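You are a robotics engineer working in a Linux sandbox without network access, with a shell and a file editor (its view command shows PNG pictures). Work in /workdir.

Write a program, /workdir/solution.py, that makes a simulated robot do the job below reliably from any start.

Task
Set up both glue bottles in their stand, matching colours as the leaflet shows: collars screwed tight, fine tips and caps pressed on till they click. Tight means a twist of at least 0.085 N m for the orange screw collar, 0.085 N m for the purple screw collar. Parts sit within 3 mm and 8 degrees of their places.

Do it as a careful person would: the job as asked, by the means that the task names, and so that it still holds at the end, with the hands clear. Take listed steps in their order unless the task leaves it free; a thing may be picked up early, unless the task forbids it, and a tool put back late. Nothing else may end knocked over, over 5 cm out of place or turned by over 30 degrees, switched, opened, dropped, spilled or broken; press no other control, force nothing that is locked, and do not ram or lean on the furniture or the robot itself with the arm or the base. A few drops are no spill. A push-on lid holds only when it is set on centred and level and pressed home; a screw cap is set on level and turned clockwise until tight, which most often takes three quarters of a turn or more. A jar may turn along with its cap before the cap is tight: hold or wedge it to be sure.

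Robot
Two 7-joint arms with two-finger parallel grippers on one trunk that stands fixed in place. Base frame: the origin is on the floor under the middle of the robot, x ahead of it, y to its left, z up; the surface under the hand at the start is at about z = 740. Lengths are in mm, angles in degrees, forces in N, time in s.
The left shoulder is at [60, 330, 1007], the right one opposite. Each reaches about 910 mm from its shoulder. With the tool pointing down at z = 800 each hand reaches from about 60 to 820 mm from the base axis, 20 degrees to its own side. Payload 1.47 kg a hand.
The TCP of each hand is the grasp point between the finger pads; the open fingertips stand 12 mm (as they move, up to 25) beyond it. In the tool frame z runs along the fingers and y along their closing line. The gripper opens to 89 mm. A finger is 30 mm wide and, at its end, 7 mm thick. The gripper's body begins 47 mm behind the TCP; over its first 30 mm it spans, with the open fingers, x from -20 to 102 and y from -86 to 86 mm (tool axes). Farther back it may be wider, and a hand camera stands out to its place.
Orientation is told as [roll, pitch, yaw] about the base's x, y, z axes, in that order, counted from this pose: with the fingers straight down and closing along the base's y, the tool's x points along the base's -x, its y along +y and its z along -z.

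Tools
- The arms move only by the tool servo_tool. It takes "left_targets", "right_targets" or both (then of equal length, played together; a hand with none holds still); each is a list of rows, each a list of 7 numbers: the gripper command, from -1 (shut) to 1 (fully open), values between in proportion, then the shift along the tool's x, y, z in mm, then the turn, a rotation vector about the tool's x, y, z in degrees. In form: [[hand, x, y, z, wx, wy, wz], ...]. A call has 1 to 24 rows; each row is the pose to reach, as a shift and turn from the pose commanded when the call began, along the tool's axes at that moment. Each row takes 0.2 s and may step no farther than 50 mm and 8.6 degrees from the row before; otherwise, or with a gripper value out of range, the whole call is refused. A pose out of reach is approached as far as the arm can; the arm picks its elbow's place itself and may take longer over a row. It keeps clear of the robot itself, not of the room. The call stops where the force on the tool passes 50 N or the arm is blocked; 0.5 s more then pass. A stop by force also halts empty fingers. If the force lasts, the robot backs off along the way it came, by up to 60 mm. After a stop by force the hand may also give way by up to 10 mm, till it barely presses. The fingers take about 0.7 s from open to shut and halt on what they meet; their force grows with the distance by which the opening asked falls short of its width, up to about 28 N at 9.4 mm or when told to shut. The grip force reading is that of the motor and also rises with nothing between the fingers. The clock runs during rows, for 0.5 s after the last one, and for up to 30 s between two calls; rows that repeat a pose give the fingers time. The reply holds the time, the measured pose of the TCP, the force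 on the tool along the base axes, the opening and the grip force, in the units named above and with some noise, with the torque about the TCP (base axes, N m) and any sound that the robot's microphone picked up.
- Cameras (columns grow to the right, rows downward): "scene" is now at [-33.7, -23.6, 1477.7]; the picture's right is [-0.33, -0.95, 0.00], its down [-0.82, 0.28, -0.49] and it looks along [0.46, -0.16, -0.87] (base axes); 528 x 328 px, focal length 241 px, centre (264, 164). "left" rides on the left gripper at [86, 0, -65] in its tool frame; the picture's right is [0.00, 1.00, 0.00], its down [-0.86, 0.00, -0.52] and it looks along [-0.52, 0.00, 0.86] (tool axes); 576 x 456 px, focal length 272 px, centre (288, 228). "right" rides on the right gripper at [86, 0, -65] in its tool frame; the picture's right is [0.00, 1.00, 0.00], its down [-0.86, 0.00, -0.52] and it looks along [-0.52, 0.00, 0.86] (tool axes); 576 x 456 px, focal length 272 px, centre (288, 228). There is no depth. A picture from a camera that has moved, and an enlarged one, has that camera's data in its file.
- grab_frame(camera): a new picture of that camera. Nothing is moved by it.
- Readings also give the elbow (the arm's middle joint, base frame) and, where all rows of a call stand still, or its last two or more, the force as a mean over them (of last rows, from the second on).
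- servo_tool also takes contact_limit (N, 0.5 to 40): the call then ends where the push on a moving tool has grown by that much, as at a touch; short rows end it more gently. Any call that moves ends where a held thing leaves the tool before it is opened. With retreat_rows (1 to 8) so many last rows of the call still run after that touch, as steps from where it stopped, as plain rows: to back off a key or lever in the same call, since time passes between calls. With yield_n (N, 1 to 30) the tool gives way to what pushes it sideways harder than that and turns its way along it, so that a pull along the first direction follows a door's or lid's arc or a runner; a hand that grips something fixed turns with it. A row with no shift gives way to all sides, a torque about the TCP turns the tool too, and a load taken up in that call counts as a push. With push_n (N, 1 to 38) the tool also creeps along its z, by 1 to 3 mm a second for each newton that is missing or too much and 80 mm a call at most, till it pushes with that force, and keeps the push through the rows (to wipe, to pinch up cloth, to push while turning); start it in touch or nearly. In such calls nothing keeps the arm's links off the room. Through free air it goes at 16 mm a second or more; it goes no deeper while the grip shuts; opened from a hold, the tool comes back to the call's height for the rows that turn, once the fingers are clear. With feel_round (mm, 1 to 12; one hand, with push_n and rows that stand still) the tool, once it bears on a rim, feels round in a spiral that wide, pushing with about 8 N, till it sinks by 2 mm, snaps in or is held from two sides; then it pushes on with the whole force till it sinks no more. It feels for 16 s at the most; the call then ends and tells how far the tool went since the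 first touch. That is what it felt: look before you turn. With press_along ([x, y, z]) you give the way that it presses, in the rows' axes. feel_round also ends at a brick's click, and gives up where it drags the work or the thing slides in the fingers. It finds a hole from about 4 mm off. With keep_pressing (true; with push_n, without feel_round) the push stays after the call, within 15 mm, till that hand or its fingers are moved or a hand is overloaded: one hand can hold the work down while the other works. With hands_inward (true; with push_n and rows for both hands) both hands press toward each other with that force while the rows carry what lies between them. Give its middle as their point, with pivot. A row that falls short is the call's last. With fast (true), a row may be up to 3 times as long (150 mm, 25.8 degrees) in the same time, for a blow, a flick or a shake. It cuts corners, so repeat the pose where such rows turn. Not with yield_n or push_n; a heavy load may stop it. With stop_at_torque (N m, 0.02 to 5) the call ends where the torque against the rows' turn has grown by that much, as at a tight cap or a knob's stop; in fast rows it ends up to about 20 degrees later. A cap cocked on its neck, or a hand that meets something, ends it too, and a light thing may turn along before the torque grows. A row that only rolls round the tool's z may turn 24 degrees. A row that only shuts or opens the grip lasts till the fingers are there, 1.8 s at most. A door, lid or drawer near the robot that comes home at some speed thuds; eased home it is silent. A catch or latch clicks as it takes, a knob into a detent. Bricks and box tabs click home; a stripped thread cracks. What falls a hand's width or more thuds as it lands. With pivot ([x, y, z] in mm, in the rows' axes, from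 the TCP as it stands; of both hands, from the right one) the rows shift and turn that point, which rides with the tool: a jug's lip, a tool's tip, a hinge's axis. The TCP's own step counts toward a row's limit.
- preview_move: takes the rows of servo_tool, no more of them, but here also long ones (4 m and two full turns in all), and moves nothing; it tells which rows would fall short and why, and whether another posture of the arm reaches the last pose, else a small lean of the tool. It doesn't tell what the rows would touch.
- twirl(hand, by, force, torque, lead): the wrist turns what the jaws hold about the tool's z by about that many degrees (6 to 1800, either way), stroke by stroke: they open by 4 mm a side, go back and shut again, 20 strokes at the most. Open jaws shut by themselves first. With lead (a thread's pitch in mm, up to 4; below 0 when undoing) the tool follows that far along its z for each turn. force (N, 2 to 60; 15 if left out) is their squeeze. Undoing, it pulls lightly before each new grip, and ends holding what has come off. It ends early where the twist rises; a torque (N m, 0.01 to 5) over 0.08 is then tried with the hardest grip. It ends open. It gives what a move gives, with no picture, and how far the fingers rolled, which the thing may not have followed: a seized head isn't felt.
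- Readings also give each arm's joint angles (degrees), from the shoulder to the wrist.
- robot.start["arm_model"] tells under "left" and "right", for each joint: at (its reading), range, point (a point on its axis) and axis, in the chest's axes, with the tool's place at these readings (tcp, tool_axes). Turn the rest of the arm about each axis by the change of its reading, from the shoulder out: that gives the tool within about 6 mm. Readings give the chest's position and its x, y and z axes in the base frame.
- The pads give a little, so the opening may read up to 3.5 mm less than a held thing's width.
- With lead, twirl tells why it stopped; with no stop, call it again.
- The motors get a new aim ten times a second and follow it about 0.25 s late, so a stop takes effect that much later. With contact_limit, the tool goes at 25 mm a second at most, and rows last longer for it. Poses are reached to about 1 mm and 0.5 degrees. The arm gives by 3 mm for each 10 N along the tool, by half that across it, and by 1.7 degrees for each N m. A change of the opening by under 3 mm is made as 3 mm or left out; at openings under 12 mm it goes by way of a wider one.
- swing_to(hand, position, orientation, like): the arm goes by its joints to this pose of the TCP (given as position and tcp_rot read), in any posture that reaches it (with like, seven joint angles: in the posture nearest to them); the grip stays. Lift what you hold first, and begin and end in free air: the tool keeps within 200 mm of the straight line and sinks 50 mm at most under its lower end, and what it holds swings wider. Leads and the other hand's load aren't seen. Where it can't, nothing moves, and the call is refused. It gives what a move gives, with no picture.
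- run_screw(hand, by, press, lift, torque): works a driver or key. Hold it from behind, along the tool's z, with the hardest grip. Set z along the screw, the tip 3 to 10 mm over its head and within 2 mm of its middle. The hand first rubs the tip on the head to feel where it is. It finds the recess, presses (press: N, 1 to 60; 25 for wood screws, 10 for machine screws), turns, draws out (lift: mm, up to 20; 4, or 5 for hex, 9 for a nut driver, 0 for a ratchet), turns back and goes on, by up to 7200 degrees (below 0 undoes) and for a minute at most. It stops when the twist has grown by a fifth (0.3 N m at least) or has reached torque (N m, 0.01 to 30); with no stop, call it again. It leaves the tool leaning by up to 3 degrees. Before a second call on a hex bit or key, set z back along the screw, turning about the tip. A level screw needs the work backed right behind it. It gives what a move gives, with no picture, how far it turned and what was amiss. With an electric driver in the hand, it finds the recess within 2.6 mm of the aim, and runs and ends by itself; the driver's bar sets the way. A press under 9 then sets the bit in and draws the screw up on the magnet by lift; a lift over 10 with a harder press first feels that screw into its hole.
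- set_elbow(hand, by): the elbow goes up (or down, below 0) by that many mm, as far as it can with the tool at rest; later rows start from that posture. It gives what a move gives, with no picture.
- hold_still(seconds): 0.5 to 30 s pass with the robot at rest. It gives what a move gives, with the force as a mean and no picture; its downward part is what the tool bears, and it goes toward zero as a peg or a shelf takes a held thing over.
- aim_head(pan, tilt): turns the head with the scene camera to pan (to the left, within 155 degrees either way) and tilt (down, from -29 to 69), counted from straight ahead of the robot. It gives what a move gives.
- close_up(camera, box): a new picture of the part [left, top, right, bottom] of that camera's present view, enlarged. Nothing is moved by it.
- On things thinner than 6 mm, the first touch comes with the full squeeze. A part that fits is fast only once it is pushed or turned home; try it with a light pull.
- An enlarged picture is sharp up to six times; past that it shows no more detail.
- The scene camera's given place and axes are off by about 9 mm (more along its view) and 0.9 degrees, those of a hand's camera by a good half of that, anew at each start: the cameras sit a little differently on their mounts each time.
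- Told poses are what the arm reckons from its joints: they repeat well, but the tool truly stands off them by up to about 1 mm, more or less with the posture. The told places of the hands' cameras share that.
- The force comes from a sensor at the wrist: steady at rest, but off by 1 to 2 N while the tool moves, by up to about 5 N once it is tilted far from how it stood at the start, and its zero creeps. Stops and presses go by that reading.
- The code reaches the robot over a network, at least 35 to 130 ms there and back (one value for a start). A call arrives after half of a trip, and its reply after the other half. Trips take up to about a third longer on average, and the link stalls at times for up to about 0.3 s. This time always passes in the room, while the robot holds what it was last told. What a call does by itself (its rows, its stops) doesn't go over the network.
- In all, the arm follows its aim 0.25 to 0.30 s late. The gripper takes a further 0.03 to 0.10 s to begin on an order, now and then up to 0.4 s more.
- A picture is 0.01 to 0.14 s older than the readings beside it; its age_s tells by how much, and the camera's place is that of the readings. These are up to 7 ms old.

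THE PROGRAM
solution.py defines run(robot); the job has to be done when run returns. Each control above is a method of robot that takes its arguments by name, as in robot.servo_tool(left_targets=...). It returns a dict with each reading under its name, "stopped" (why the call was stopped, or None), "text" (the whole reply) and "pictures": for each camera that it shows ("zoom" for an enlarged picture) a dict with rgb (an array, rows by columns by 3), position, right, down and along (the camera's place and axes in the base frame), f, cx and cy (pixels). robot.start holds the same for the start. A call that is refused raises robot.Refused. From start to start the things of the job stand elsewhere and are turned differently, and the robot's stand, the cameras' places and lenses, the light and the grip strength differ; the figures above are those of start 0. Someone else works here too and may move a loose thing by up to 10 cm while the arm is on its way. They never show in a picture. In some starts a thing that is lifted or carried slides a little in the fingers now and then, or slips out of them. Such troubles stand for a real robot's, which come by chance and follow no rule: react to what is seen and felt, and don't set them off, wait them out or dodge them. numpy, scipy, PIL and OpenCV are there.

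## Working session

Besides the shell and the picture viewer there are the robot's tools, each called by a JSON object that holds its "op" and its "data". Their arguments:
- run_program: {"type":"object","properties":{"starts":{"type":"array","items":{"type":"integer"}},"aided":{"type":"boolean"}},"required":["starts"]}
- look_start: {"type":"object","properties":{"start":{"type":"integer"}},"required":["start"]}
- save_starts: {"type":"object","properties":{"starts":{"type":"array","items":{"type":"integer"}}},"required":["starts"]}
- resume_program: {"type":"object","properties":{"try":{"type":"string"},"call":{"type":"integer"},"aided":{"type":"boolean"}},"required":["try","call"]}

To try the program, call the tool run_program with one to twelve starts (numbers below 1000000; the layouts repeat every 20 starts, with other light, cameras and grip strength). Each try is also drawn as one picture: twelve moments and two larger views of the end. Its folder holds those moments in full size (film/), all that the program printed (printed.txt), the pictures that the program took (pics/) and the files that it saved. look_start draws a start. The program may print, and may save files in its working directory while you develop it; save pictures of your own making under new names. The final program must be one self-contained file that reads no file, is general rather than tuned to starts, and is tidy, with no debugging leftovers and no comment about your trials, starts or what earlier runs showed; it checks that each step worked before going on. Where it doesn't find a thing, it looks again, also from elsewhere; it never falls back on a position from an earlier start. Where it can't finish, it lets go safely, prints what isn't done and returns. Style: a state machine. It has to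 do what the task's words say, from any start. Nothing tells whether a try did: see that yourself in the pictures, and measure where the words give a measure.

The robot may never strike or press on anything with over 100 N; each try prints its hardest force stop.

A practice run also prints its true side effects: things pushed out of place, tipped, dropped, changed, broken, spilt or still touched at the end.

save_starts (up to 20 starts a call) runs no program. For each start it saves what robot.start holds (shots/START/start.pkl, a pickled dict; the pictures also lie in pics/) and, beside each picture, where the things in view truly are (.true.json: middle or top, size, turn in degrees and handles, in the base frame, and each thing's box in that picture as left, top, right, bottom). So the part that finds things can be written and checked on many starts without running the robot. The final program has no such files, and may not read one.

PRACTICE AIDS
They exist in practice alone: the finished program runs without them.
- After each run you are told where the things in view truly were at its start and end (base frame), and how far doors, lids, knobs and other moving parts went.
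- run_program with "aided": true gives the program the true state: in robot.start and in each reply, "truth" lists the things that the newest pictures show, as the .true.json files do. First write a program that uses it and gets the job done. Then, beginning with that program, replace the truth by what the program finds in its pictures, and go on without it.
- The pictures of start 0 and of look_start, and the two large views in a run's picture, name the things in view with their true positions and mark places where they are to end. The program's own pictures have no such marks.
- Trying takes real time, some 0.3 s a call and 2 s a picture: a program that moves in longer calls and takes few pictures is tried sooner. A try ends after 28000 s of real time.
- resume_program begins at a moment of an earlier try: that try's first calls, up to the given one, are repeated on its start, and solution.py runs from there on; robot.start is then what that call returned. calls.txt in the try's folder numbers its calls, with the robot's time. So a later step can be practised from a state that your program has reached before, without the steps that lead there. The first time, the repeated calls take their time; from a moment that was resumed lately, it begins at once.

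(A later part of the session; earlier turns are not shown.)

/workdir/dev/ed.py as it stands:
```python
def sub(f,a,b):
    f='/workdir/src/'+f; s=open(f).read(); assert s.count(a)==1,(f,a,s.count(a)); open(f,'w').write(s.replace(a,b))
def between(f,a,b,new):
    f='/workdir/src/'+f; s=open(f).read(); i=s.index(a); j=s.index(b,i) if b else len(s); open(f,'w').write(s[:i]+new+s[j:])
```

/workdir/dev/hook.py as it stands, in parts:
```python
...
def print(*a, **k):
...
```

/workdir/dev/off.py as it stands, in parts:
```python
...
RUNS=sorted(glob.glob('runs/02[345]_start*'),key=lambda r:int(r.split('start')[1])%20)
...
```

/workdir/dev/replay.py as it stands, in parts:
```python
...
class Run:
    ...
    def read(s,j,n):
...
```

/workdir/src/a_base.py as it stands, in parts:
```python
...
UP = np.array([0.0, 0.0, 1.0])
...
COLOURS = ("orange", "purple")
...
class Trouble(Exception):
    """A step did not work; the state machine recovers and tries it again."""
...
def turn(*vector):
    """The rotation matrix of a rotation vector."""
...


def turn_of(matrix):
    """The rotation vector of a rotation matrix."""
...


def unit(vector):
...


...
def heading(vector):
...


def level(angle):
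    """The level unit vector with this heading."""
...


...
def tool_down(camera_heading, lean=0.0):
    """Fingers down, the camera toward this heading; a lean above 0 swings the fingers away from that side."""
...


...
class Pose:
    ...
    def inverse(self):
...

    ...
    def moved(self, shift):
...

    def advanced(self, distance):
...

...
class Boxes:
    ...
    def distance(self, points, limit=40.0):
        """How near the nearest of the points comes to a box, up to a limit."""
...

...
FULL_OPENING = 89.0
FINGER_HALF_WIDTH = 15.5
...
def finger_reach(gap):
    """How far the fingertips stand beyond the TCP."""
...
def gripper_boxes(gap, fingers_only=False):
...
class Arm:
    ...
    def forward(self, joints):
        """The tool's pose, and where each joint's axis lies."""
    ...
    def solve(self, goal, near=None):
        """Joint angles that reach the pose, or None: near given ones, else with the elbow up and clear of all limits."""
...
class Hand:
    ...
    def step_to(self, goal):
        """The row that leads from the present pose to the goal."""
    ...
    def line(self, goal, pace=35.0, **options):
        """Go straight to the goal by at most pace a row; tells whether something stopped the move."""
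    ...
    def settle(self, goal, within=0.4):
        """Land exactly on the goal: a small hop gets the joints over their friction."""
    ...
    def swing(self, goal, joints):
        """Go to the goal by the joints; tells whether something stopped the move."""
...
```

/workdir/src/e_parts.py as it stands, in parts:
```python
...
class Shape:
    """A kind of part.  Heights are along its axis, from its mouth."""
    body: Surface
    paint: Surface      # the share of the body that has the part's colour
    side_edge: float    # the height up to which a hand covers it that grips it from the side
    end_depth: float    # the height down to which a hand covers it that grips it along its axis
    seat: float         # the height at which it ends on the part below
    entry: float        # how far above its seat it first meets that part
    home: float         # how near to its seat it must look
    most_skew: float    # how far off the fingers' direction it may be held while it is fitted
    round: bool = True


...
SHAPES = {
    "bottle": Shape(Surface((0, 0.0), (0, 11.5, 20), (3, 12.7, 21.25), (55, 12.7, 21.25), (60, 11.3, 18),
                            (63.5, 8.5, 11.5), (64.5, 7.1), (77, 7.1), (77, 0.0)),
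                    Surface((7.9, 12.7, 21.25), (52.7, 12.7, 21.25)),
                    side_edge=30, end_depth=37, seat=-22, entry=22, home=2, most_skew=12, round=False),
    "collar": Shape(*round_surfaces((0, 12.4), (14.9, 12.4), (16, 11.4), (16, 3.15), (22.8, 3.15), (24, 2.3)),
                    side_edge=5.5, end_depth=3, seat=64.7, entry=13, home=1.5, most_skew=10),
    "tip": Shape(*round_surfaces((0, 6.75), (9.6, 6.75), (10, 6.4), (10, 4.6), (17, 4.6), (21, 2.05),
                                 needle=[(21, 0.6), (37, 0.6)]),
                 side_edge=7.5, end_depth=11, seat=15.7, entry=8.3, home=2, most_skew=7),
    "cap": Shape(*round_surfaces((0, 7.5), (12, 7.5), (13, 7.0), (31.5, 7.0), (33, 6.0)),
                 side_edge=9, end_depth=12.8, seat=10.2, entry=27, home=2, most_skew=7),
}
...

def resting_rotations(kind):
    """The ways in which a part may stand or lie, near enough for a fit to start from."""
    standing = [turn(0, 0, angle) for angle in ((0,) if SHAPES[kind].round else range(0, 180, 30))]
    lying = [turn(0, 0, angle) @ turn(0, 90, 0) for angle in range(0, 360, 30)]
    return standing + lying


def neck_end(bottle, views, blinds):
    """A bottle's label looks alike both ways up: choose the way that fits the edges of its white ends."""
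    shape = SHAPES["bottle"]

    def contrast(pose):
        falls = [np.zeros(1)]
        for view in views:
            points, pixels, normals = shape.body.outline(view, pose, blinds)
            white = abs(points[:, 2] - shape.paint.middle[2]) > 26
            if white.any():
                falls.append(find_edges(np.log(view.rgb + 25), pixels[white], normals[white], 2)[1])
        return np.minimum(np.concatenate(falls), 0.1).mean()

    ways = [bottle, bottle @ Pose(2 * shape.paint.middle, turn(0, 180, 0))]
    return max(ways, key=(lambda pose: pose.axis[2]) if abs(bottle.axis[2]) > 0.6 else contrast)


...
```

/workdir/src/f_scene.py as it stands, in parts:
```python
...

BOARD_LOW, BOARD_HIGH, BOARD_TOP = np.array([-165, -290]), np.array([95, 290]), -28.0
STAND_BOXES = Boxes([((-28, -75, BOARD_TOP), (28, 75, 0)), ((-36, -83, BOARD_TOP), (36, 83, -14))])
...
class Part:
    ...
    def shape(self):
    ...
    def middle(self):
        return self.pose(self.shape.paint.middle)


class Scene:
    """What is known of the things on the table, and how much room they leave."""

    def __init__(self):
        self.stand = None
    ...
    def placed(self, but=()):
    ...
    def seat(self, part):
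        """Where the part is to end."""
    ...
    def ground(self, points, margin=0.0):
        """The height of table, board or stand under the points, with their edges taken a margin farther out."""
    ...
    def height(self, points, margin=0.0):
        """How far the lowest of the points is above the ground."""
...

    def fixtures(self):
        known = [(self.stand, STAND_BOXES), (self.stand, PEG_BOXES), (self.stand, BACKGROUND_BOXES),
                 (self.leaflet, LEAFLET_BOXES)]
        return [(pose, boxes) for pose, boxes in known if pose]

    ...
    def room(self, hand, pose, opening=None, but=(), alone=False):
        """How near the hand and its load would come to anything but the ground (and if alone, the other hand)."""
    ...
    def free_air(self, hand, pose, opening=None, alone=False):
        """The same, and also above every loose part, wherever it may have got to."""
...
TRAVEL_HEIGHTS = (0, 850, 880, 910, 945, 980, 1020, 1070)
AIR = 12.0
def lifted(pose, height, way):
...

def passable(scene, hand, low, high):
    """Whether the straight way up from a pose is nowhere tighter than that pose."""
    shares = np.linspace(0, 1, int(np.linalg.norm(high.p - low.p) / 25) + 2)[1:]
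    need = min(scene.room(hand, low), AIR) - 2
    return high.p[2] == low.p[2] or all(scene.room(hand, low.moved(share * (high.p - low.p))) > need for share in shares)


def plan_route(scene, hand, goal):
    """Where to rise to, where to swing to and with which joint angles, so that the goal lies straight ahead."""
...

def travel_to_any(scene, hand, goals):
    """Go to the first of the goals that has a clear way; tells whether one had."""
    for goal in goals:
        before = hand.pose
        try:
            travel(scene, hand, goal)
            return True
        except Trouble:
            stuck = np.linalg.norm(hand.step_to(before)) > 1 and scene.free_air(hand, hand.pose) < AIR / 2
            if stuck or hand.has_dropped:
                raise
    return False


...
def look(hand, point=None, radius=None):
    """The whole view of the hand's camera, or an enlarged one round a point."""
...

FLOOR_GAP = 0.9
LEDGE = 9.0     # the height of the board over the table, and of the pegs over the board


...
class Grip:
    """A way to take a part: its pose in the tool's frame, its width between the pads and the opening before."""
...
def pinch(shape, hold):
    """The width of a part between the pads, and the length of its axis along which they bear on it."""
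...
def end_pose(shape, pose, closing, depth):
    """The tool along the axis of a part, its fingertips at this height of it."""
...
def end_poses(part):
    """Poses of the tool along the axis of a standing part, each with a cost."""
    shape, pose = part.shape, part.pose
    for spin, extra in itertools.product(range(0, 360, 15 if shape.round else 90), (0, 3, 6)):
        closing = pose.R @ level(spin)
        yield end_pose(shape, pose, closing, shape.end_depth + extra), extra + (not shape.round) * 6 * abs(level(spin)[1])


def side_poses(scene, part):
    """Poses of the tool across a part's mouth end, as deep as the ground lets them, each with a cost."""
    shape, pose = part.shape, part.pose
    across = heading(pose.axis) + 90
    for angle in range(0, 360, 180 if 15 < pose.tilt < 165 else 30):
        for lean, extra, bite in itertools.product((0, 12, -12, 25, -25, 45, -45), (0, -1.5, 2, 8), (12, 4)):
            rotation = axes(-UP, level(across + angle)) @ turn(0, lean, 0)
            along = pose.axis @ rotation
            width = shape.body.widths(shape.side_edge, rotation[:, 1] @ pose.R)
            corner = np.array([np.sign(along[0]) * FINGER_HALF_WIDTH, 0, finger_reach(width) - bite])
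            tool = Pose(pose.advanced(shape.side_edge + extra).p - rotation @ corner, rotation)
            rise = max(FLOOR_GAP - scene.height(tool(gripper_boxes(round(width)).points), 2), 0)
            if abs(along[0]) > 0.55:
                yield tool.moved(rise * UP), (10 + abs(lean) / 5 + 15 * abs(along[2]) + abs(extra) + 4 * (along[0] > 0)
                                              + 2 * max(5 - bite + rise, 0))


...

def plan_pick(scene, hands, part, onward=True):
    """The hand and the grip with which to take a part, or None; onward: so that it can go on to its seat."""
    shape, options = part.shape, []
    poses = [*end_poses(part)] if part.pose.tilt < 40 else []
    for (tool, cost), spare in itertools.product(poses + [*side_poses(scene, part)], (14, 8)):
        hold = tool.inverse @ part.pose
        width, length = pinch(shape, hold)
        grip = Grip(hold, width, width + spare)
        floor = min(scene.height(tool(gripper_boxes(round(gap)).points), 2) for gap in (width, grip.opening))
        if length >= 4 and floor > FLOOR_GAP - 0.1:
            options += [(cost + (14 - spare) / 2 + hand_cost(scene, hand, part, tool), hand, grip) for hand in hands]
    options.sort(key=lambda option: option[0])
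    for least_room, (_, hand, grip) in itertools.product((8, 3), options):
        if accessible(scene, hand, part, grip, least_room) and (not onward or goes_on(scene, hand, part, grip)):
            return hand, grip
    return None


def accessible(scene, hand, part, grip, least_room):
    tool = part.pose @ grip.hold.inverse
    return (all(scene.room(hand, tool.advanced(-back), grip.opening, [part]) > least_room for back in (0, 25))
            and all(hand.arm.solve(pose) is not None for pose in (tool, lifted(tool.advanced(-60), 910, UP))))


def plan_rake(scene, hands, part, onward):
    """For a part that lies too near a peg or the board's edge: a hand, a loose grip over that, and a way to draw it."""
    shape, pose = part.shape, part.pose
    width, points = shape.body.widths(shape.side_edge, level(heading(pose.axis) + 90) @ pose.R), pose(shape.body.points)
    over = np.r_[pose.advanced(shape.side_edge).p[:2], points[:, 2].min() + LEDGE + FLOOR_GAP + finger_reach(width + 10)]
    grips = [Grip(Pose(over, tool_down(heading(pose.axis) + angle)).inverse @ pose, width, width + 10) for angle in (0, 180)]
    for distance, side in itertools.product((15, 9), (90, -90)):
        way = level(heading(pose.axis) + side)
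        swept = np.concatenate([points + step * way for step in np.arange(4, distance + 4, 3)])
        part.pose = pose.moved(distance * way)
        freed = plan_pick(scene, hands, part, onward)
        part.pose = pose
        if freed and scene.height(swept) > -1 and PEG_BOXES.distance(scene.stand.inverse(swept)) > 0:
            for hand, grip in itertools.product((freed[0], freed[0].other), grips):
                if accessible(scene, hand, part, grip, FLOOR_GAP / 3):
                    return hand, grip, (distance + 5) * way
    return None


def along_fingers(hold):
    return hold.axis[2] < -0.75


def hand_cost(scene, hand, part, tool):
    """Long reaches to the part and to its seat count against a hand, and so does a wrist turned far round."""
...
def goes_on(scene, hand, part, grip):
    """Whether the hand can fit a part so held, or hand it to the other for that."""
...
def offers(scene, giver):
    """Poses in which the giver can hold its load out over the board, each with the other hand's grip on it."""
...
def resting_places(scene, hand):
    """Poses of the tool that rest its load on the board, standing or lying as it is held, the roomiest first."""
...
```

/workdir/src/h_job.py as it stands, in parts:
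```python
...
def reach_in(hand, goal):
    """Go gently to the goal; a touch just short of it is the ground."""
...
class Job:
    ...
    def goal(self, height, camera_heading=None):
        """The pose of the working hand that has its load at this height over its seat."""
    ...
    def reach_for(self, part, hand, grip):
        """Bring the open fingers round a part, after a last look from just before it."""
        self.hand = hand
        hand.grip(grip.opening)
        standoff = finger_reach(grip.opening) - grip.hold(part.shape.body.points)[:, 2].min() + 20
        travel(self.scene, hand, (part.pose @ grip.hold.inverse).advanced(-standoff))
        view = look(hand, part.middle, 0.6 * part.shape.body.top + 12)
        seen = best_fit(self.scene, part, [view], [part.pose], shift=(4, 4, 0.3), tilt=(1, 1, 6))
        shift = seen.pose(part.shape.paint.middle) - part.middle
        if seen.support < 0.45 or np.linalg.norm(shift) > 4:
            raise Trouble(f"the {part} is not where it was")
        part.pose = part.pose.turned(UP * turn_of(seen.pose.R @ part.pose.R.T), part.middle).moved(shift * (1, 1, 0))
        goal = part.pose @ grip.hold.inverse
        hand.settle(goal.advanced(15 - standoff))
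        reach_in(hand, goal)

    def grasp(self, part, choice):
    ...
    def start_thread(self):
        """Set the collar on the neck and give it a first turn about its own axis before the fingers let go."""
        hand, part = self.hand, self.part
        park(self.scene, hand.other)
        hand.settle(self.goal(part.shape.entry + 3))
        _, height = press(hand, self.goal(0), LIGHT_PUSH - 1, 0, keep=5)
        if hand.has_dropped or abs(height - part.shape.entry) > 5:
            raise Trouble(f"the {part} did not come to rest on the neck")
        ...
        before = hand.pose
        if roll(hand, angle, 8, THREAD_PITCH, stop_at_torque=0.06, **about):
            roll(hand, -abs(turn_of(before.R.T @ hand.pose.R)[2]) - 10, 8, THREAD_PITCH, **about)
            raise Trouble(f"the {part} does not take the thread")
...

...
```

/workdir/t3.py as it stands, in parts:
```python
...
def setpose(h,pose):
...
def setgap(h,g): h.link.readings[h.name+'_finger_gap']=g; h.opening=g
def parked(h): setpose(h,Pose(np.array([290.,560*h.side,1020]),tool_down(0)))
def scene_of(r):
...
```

```bash
cd /workdir && cat > t10.py <<'EOF'
exec(open('t3.py').read().split("if __name__")[0])
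import collections
rng=np.random.default_rng(int(sys.argv[1])); N=int(sys.argv[2])
TYPES={'bottle':[(0,0),(90,0),(90,90)],'collar':[(0,0),(90,0),(139,0)],'tip':[(0,0),(90,0),(102,0)],'cap':[(0,0),(90,0),(180,0)]}
want=sys.argv[3:] 
res=collections.defaultdict(collections.Counter); bad=[]
scenes=[scene_of(r) for r in RUNS[::2]]
for kind,types in TYPES.items():
  for tilt,spin in types:
    if want and '%s%d'%(kind,tilt) not in want: continue
    for i in range(N):
        si=rng.integers(len(scenes)); sc,hands=scenes[si]
        saved={k:p.pose for k,p in sc.parts.items()}
        p=sc.parts[COLOURS[rng.integers(2)],kind]
        for q in sc.parts.values():
            if q is p: break
            q.pose=sc.seat(q); q.fitted=True
        while True:
            R=turn(0,0,rng.uniform(0,360))@turn(0,tilt,0)@turn(0,0,spin)
            pose=Pose(sc.stand([rng.uniform(-205,60),rng.uniform(-260,260),0]),R); pts=pose(p.shape.body.points)
            pose=pose.moved(-sc.height(pts)*UP); pts=pose(p.shape.body.points); g=sc.ground(pts)
            if np.ptp(g)==0 and min(b.distance(f.inverse(pts)) for f,b in sc.fixtures())>0.5 and all(q.shape.body.box.distance(q.pose.inverse(pts))>1 for q in sc.placed([p])): break
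        p.pose=pose
        for h in hands: parked(h); setgap(h,89); h.load=None
        out=''
        for rnd in range(3):
            for onward in (True,False):
                ch=plan_pick(sc,hands,p,onward); rk=None if ch else plan_rake(sc,hands,p,onward)
                if ch or rk: break
            if rk: out+='rake '; p.pose=p.pose.moved(rk[2]-5*unit(rk[2])); continue
            if not ch: out+='NONE'; break
            h,g=ch; tool=p.pose@g.hold.inverse; setgap(h,g.opening)
            try: plan_route(sc,h,tool.advanced(-50))
            except Trouble: out+='NOROUTE'; break
            setgap(h,g.width); h.load=p; h.hold=g.hold; p.pose=None
            try: setpose(h,tool.moved(45*UP))
            except AssertionError: out+='NOLIFT'; break
            def first(goals):
                for o in goals:
                    try: plan_route(sc,h,o); return o
                    except Trouble: pass
            if onward and along_fingers(g.hold): out+='direct'; break
            if onward:
                o=first(offers(sc,h))
                if o: out+='handover'; break
                out+='nooffer '
            o=first(t.moved(30*UP) for t in resting_places(sc,h))
            if not o: out+='NOREST'; break
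            p.pose=o.moved(-30*UP)@h.hold; p.pose=p.pose.moved(-sc.height(p.pose(p.shape.body.points))*UP); out+='relay '; h.load=None; parked(h); setgap(h,89)
        res[kind,tilt,spin][out]+=1
        if not out.endswith(('direct','handover')): bad.append((kind,tilt,out,si,sc.stand.inverse(pose(p.shape.body.middle)).round().tolist(),round(heading(pose.axis))))
        for k,q in sc.parts.items(): q.pose=saved[k]; q.fitted=False
        for h in hands: h.load=None
    print(kind,tilt,spin,dict(res[kind,tilt,spin]),flush=True)
for b in bad[:30]: print(b)
EOF
time python t10.py 0 30
```

```text
bottle 0 0 {'direct': 29, 'relay handover': 1}
bottle 90 0 {'rake handover': 3, 'handover': 24, 'NONE': 2, 'rake NOROUTE': 1}
bottle 90 90 {'handover': 29, 'relay handover': 1}
collar 0 0 {'direct': 29, 'NONE': 1}
collar 90 0 {'rake handover': 5, 'handover': 22, 'relay handover': 1, 'NONE': 2}
collar 139 0 {'handover': 29, 'NONE': 1}
tip 0 0 {'direct': 29, 'NONE': 1}
tip 90 0 {'handover': 25, 'relay handover': 1, 'rake handover': 3, 'NONE': 1}
tip 102 0 {'handover': 27, 'rake handover': 2, 'relay handover': 1}
cap 0 0 {'direct': 30}
cap 90 0 {'handover': 26, 'rake relay handover': 1, 'rake handover': 2, 'NONE': 1}
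cap 180 0 {'handover': 30}
('bottle', 90, 'NONE', np.int64(6), [-69.0, -78.0, -15.0], -79)
('bottle', 90, 'NONE', np.int64(5), [-14.0, 111.0, -15.0], 171)
('bottle', 90, 'rake NOROUTE', np.int64(3), [-228.0, 91.0, -24.0], -150)
('collar', 0, 'NONE', np.int64(5), [-182.0, 123.0, -25.0], 0)
('collar', 90, 'NONE', np.int64(1), [-64.0, -43.0, -16.0], -106)
('collar', 90, 'NONE', np.int64(10), [62.0, 15.0, -16.0], 17)
('collar', 139, 'NONE', np.int64(6), [-52.0, 77.0, -17.0], -114)
('tip', 0, 'NONE', np.int64(8), [-21.0, -95.0, -10.0], 0)
('tip', 90, 'NONE', np.int64(10), [-93.0, -123.0, -21.0], 45)
('cap', 90, 'NONE', np.int64(6), [5.0, 93.0, -21.0], 177)
real	2m7.576s
user	2m7.191s
sys	0m0.409s
```

```bash
cd /workdir && cat > /tmp/e.py <<'EOF'
exec(open('/workdir/dev/ed.py').read())
between('f_scene.py','def plan_rake(','def along_fingers','''def straddles(scene, part, way):
    """Loose grips from above with a finger before and behind a part, as low as table, board, pegs or stand let them."""
    points = part.pose(part.shape.body.points)
    ahead, across = points @ way, np.cross(UP, way)
    middle = part.middle + way * ((ahead.min() + ahead.max()) / 2 - part.middle @ way)
    for rise, spare, aside, angle in itertools.product(LEDGES, (10, 5), (0, 10, -10, 16, -16), (90, -90)):
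        opening = np.ptp(ahead) + spare
        height = points[:, 2].min() + rise + FLOOR_GAP
        tool = Pose(np.r_[(middle + aside * across)[:2], height + finger_reach(opening)], tool_down(heading(way) + angle))
        between = (abs(tool.inverse(points)[:, 0]) < FINGER_HALF_WIDTH - 2) & (points[:, 2] > height + 1)
        if (opening < FULL_OPENING and between.any() and np.ptp(ahead[between]) > 0.7 * np.ptp(ahead)
                and scene.height(tool(gripper_boxes(round(opening)).points), 2) > FLOOR_GAP - 0.1):
            yield Grip(tool.inverse @ part.pose, np.ptp(ahead), opening)


def plan_rake(scene, hands, part, onward):
    """For a part that lies too near something to be taken: a hand, a loose grip round it, and a way to draw it free."""
    pose, points = part.pose, part.pose(part.shape.body.points[::3])
    start = heading(pose.axis if part.is_lying else pose.R[:, 0] if part.kind == "bottle" else scene.stand.R[:, 0])
    bodies = scene.fixtures() + [(other.pose, other.shape.body.box) for other in scene.placed([part])]
    for distance, angle in itertools.product((15, 9, 28, 50, 80), (90, -90, 0, 180)):
        way = level(start + angle)
        swept = np.concatenate([points + step * way + UP for step in np.arange(4, distance + 5, 4)])
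        if (scene.height(swept) < 0 or scene.stand.inverse(swept)[:, 0].min() < TABLE_EDGE + 12
                or any(boxes.distance(place.inverse(swept)) == 0 for place, boxes in bodies)):
            continue
        part.pose = pose.moved(distance * way)
        freed = plan_pick(scene, hands, part, onward)
        part.pose = pose
        for grip, hand in itertools.product(straddles(scene, part, way), (freed[0], freed[0].other)) if freed else ():
            tool, shift = pose @ grip.hold.inverse, (distance + (grip.opening - grip.width) / 2) * way
            if accessible(scene, hand, part, grip, FLOOR_GAP / 3) and all(
                    scene.room(hand, tool.moved(share * shift), grip.opening, [part]) > FLOOR_GAP / 3
                    for share in (0.25, 0.5, 0.75, 1)):
                return hand, grip, shift
    return None


''')
sub('f_scene.py','LEDGE = 9.0     # the height of the board over the table, and of the pegs over the board','LEDGES = (9.0, 1.0, 14.0)   # heights to stay above: the board\'s edge or a peg, bare ground, the foot of the stand')
sub('f_scene.py','BOARD_LOW, BOARD_HIGH, BOARD_TOP = np.array([-165, -290]), np.array([95, 290]), -28.0','TABLE_EDGE = -235.0\nBOARD_LOW, BOARD_HIGH, BOARD_TOP = np.array([-165, -290]), np.array([95, 290]), -28.0')
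sub('f_scene.py','''        return self.pose(self.shape.paint.middle)

''','''        return self.pose(self.shape.paint.middle)

    @property
    def is_lying(self):
        return 15 < self.pose.tilt < 165

''')
sub('f_scene.py','180 if 15 < pose.tilt < 165 else 30','180 if part.is_lying else 30')
sub('f_scene.py','(0, -1.5, 2, 8), (12, 4)):','(0, -1.5, 2, 8, 18, 28, 38), (12, 4)):')
sub('f_scene.py','''    """Poses of the tool across a part's mouth end, as deep as the ground lets them, each with a cost."""''','''    """Poses of the tool across a part, as deep as the ground lets them, each with a cost: least at its mouth end."""''')
sub('f_scene.py','''    for spin, extra in itertools.product(range(0, 360, 15 if shape.round else 90), (0, 3, 6)):
        closing = pose.R @ level(spin)
        yield end_pose(shape, pose, closing, shape.end_depth + extra), extra + (not shape.round) * 6 * abs(level(spin)[1])
''','''    for spin, extra, aside in itertools.product(range(0, 360, 15 if shape.round else 90), (0, 3, 6), (0, 7, -7)):
        tool = end_pose(shape, pose, pose.R @ level(spin), shape.end_depth + extra)
        yield tool.moved(aside * tool.R[:, 0]), extra + 2 * abs(aside) + (not shape.round) * 6 * abs(level(spin)[1])
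''')
between('e_parts.py','def resting_rotations','def neck_end','''def resting_rotations(kind):
    """The ways in which a part may stand or lie, near enough for a fit to start from."""
    shape = SHAPES[kind]
    return [turn(0, 0, angle) @ turn(0, tilt, 0) @ turn(0, 0, spin) for tilt, spin in shape.rests
            for angle in range(0, 360 if tilt % 180 else 1 if shape.round else 180, 30)]


''')
sub('e_parts.py','''    round: bool = True
''','''    rests: tuple        # the tilts, each with a turn about its axis, in which it may come to rest
    round: bool = True
''')
sub('e_parts.py','home=2, most_skew=12, round=False),','home=2, most_skew=12,\n                    rests=((0, 0), (90, 0), (90, 90)), round=False),')
sub('e_parts.py','home=1.5, most_skew=10),','home=1.5, most_skew=10,\n                    rests=((0, 0), (90, 0), (139, 0))),')
sub('e_parts.py','entry=8.3, home=2, most_skew=7),','entry=8.3, home=2, most_skew=7, rests=((0, 0), (90, 0))),')
sub('e_parts.py','entry=27, home=2, most_skew=7),','entry=27, home=2, most_skew=7,\n                 rests=((0, 0), (90, 0), (180, 0))),')
s=open('/workdir/t10.py').read().replace("rk[2]-5*unit(rk[2])","rk[2]-(rk[1].opening-rk[1].width)/2*unit(rk[2])"); open('/workdir/t10.py','w').write(s)
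EOF
python /tmp/e.py; (time python t10.py 0 30 bottle0 bottle90 collar0 collar90 collar139) > /tmp/a.txt 2>&1 & (time python t10.py 1 40 tip0 tip90 tip102 cap0 cap90 cap180) > /tmp/b.txt 2>&1; wait; cat /tmp/a.txt /tmp/b.txt
```

```text
bottle 0 0 {'direct': 30}
bottle 90 0 {'handover': 28, 'rake handover': 2}
bottle 90 90 {'handover': 29, 'rake handover': 1}
collar 0 0 {'direct': 30}
collar 90 0 {'rake handover': 8, 'handover': 22}
collar 139 0 {'handover': 29, 'rake handover': 1}

real	2m17.258s
user	2m16.035s
sys	0m0.550s
tip 0 0 {'direct': 40}
tip 90 0 {'handover': 31, 'NOROUTE': 1, 'rake handover': 6, 'relay handover': 2}
tip 102 0 {'handover': 33, 'NONE': 1, 'rake handover': 6}
cap 0 0 {'direct': 40}
cap 90 0 {'handover': 35, 'rake handover': 5}
cap 180 0 {'handover': 37, 'NOLIFT': 1, 'NOROUTE': 2}
('tip', 90, 'NOROUTE', np.int64(5), [-189.0, -142.0, -30.0], 172)
('tip', 102, 'NONE', np.int64(5), [-33.0, -91.0, -23.0], 150)
('cap', 180, 'NOLIFT', np.int64(0), [-188.0, -67.0, -20.0], 160)
('cap', 180, 'NOROUTE', np.int64(7), [-191.0, 63.0, -20.0], 99)
('cap', 180, 'NOROUTE', np.int64(2), [-137.0, -198.0, -12.0], -140)

real	3m2.672s
user	3m1.322s
sys	0m0.491s
```

```bash
cd /workdir && cat > /tmp/e.py <<'EOF'
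exec(open('/workdir/dev/ed.py').read())
between('f_scene.py','def passable(','def travel_to_any','''def passable(scene, hand, low, high, opening):
    """Whether the straight way up from a pose is nowhere tighter than that pose."""
    shares = np.linspace(0, 1, int(np.linalg.norm(high.p - low.p) / 25) + 2)[1:]
    need = min(scene.room(hand, low, opening), AIR) - 2
    return high.p[2] == low.p[2] or all(scene.room(hand, low.moved(share * (high.p - low.p)), opening) > need
                                        for share in shares)


def plan_route(scene, hand, goal, opening=None):
    """Where to rise to, where to swing to and with which joint angles, so that the goal lies straight ahead; or None."""
    here, arm = hand.pose, hand.arm
    if arm.solve(goal) is None:
        return None
    for height, upright in itertools.product(TRAVEL_HEIGHTS, (False, True)):
        start, end = (lifted(pose, height, UP if upright else -pose.axis) for pose in (here, goal))
        first, last = arm.solve(start, hand.joints), arm.solve(end)
        if first is None or last is None or min(scene.free_air(hand, pose, opening) for pose in (start, end)) < AIR:
            continue
        sweep = abs(last - first).sum()
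        shares = np.linspace(0, 1, int(sweep / 15) + 3)[1:-1]
        margins = AIR + np.sin(np.pi * shares) * min(sweep / 8, 22)
        path = (arm.forward(first + share * (last - first))[0].moved(-hand.offset) for share in shares)
        if (all(scene.free_air(hand, pose, opening) > margin for pose, margin in zip(path, margins))
                and passable(scene, hand, here, start, opening) and passable(scene, hand, goal, end, opening)):
            return start, end, last
    return None


def travel(scene, hand, goal):
    """Rise, swing and descend.  A wide arc is swung in halves, since a swing has to keep near its straight line."""
    route = plan_route(scene, hand, goal)
    if route is None:
        raise Trouble(f"the {hand.name} hand finds no clear way")
    start, end, joints = route
    stopped = start.p[2] > hand.pose.p[2] + 1 and hand.line(start)
    halfway = (hand.joints + joints) / 2
    middle = hand.arm.forward(halfway)[0].moved(-hand.offset)
    if np.linalg.norm(middle.p - (start.p + end.p) / 2) > 120:
        stopped = stopped or hand.swing(middle, halfway)
    stopped = stopped or hand.swing(end, joints)
    stopped = stopped or (end.p[2] > goal.p[2] + 1 and hand.line(goal))
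    if hand.has_dropped:
        raise Trouble(f"the {hand.load} slipped out")
    if stopped or np.linalg.norm(hand.pose.p - goal.p) > 8:
        raise Trouble(f"the {hand.name} hand was stopped on its way")


''')
between('f_scene.py','def accessible(','def straddles','''def before(part, grip):
    """The pose of the tool just short of a grip, from which it takes a last look."""
    standoff = finger_reach(grip.opening) - grip.hold(part.shape.body.points)[:, 2].min() + 20
    return (part.pose @ grip.hold.inverse).advanced(-standoff)


def accessible(scene, hand, part, grip, least_room):
    tool = part.pose @ grip.hold.inverse
    return (all(scene.room(hand, tool.advanced(-back), grip.opening, [part]) > least_room for back in (0, 25))
            and all(hand.arm.solve(tool.moved(rise * UP)) is not None for rise in (0, 45, 130))
            and plan_route(scene, hand, before(part, grip), grip.opening) is not None)


''')
between('f_scene.py','def plan_pick(','def before(','''def plan_pick(scene, hands, part, onward=True):
    """The hand and the grip with which to take a part, or None; onward: so that it can go on to its seat.

    The more often the part has been tried, the more freely the choice strays from the cheapest grip.
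    """
    shape, options, chance = part.shape, [], np.random.default_rng(part.tries)
    poses = [*end_poses(part)] if part.pose.tilt < 40 else []
    for (tool, cost), spare in itertools.product(poses + [*side_poses(scene, part)], (14, 8)):
        hold = tool.inverse @ part.pose
        width, length = pinch(shape, hold)
        grip = Grip(hold, width, width + spare)
        if length >= 4 and all(scene.clears_ground(tool, gap) for gap in (width, grip.opening)):
            cost += (14 - spare) / 2 + chance.uniform(0, 1.5 * max(part.tries - 3, 0))
            options += [(cost + hand_cost(scene, hand, part, tool), hand, grip) for hand in hands]
    options.sort(key=lambda option: option[0])
    for least_room, (_, hand, grip) in itertools.product((8, 3), options):
        if (not onward or goes_on(scene, hand, part, grip)) and accessible(scene, hand, part, grip, least_room):
            return hand, grip
    return None


''')
sub('f_scene.py','''                and scene.height(tool(gripper_boxes(round(opening)).points), 2) > FLOOR_GAP - 0.1):''','''                and scene.clears_ground(tool, opening)):''')
sub('f_scene.py','''    def fixtures(self):''','''    def clears_ground(self, tool, gap):
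        return self.height(tool(gripper_boxes(round(gap)).points), 2) > FLOOR_GAP - 0.1

    def fixtures(self):''')
sub('f_scene.py','FLOOR_GAP = 0.9\n','')
sub('f_scene.py','TABLE_EDGE = -235.0\n','FLOOR_GAP = 0.9\nTABLE_EDGE = -235.0\n')
sub('f_scene.py','''        before = hand.pose
        try:''','''        start = hand.pose
        try:''')
sub('f_scene.py','hand.step_to(before)) > 1','hand.step_to(start)) > 1')
sub('h_job.py','''        standoff = finger_reach(grip.opening) - grip.hold(part.shape.body.points)[:, 2].min() + 20
        travel(scene, hand, (part.pose @ grip.hold.inverse).advanced(-standoff))
''' if False else '''        standoff = finger_reach(grip.opening) - grip.hold(part.shape.body.points)[:, 2].min() + 20
        travel(self.scene, hand, (part.pose @ grip.hold.inverse).advanced(-standoff))
''','''        travel(self.scene, hand, before(part, grip))
''')
sub('h_job.py','''        goal = part.pose @ grip.hold.inverse
        hand.settle(goal.advanced(15 - standoff))
        reach_in(hand, goal)
''','''        hand.settle(before(part, grip).advanced(15))
        reach_in(hand, part.pose @ grip.hold.inverse)
''')
sub('h_job.py','        before = hand.pose\n','        start = hand.pose\n')
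sub('h_job.py','turn_of(before.R.T @ hand.pose.R)','turn_of(start.R.T @ hand.pose.R)')
s=open('/workdir/t10.py').read()
s=s.replace('''            try: plan_route(sc,h,tool.advanced(-50))
            except Trouble: out+='NOROUTE'; break''','''            if not plan_route(sc,h,before(p,g)): out+='NOROUTE'; break''').replace('''                    try: plan_route(sc,h,o); return o
                    except Trouble: pass''','''                    if plan_route(sc,h,o): return o''')
s=s.replace("        out=''\n","        out=''; t0=time.time()\n").replace("        res[kind,tilt,spin][out]+=1\n","        res[kind,tilt,spin][out]+=1\n        if time.time()-t0>15: print('slow',kind,out,round(time.time()-t0))\n")
open('/workdir/t10.py','w').write(s)
EOF
python /tmp/e.py; (time python t10.py 2 40 bottle0 bottle90 collar0 collar90 collar139) > /tmp/a.txt 2>&1 & (time python t10.py 1 40 tip0 tip90 tip102 cap0 cap90 cap180) > /tmp/b.txt 2>&1; wait; cat /tmp/a.txt /tmp/b.txt
```

```text
bottle 0 0 {'direct': 40}
slow bottle rake handover 20
bottle 90 0 {'rake handover': 1, 'handover': 39}
slow bottle rake handover 39
bottle 90 90 {'rake handover': 8, 'handover': 32}
collar 0 0 {'direct': 40}
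slow collar rake handover 17
slow collar rake handover 18
collar 90 0 {'handover': 32, 'rake handover': 8}
collar 139 0 {'handover': 38, 'rake handover': 2}

real	5m8.460s
user	5m6.632s
sys	0m0.490s
tip 0 0 {'direct': 40}
slow tip rake handover 15
tip 90 0 {'handover': 31, 'relay handover': 3, 'rake handover': 6}
tip 102 0 {'handover': 33, 'NONE': 1, 'rake handover': 6}
cap 0 0 {'direct': 40}
slow cap rake handover 17
slow cap rake handover 22
cap 90 0 {'handover': 35, 'rake handover': 5}
cap 180 0 {'handover': 40}
('tip', 102, 'NONE', np.int64(5), [-33.0, -91.0, -23.0], 150)

real	4m21.068s
user	4m19.055s
sys	0m0.452s
```

```bash
cd /workdir && ls && wc -l src/*.py && cat build.py && ls runs | tail -20
```

```text
build.py
dev
lg.py
lg.sh
lg2.py
m.py
mont.py
moved.py
pics
pp.py
q.py
rel.py
runs
shots
solution.py
src
start0
t1.py
t10.py
t2.py
t3.py
t4.py
t5.py
t6.py
t7.py
t8.py
t9.py
tab.py
v
  334 src/a_base.py
   79 src/b_view.py
  133 src/c_stand.py
   47 src/d_leaflet.py
  236 src/e_parts.py
  428 src/f_scene.py
  117 src/g_find.py
  458 src/h_job.py
 1832 total
"""build.py [final] | build.py dev [stop-expr] | build.py resume RUN CALL [stop-expr]"""
import sys,glob,pickle,base64
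src=''.join(open(f).read() for f in sorted(glob.glob('src/*.py')))
a=sys.argv[1:]
if a and a[0]!='final':
    src+=open('dev/hook.py').read()
    if a[0]=='resume':
        D=pickle.load(open('runs/%s/log.pkl'%a[1],'rb')); n=int(a[2]); st=[s for s in D['states'] if s[0]==n][-1]
        print('resume at',st[0],st[1])
        src+="DEV['n']=%d\nDEV['resume']=(%r,pickle.loads(base64.b64decode(%r)))\n"%(n,st[1],base64.b64encode(st[2]).decode())
        a=a[2:]
    if len(a)>1: src+="DEV['stop']=lambda job,state: %s\n"%a[1]
compile(src,'solution.py','exec'); open('solution.py','w').write(src); print(len(src.split('\n')),'lines')
027_start19
027_start2
027_start3
027_start4
027_start5
027_start7
027_start9
028_start7
029_start40
029_start46
029_start47
029_start48
029_start49
029_start50
029_start51
029_start52
029_start53
029_start55
029_start57
029_start58
```

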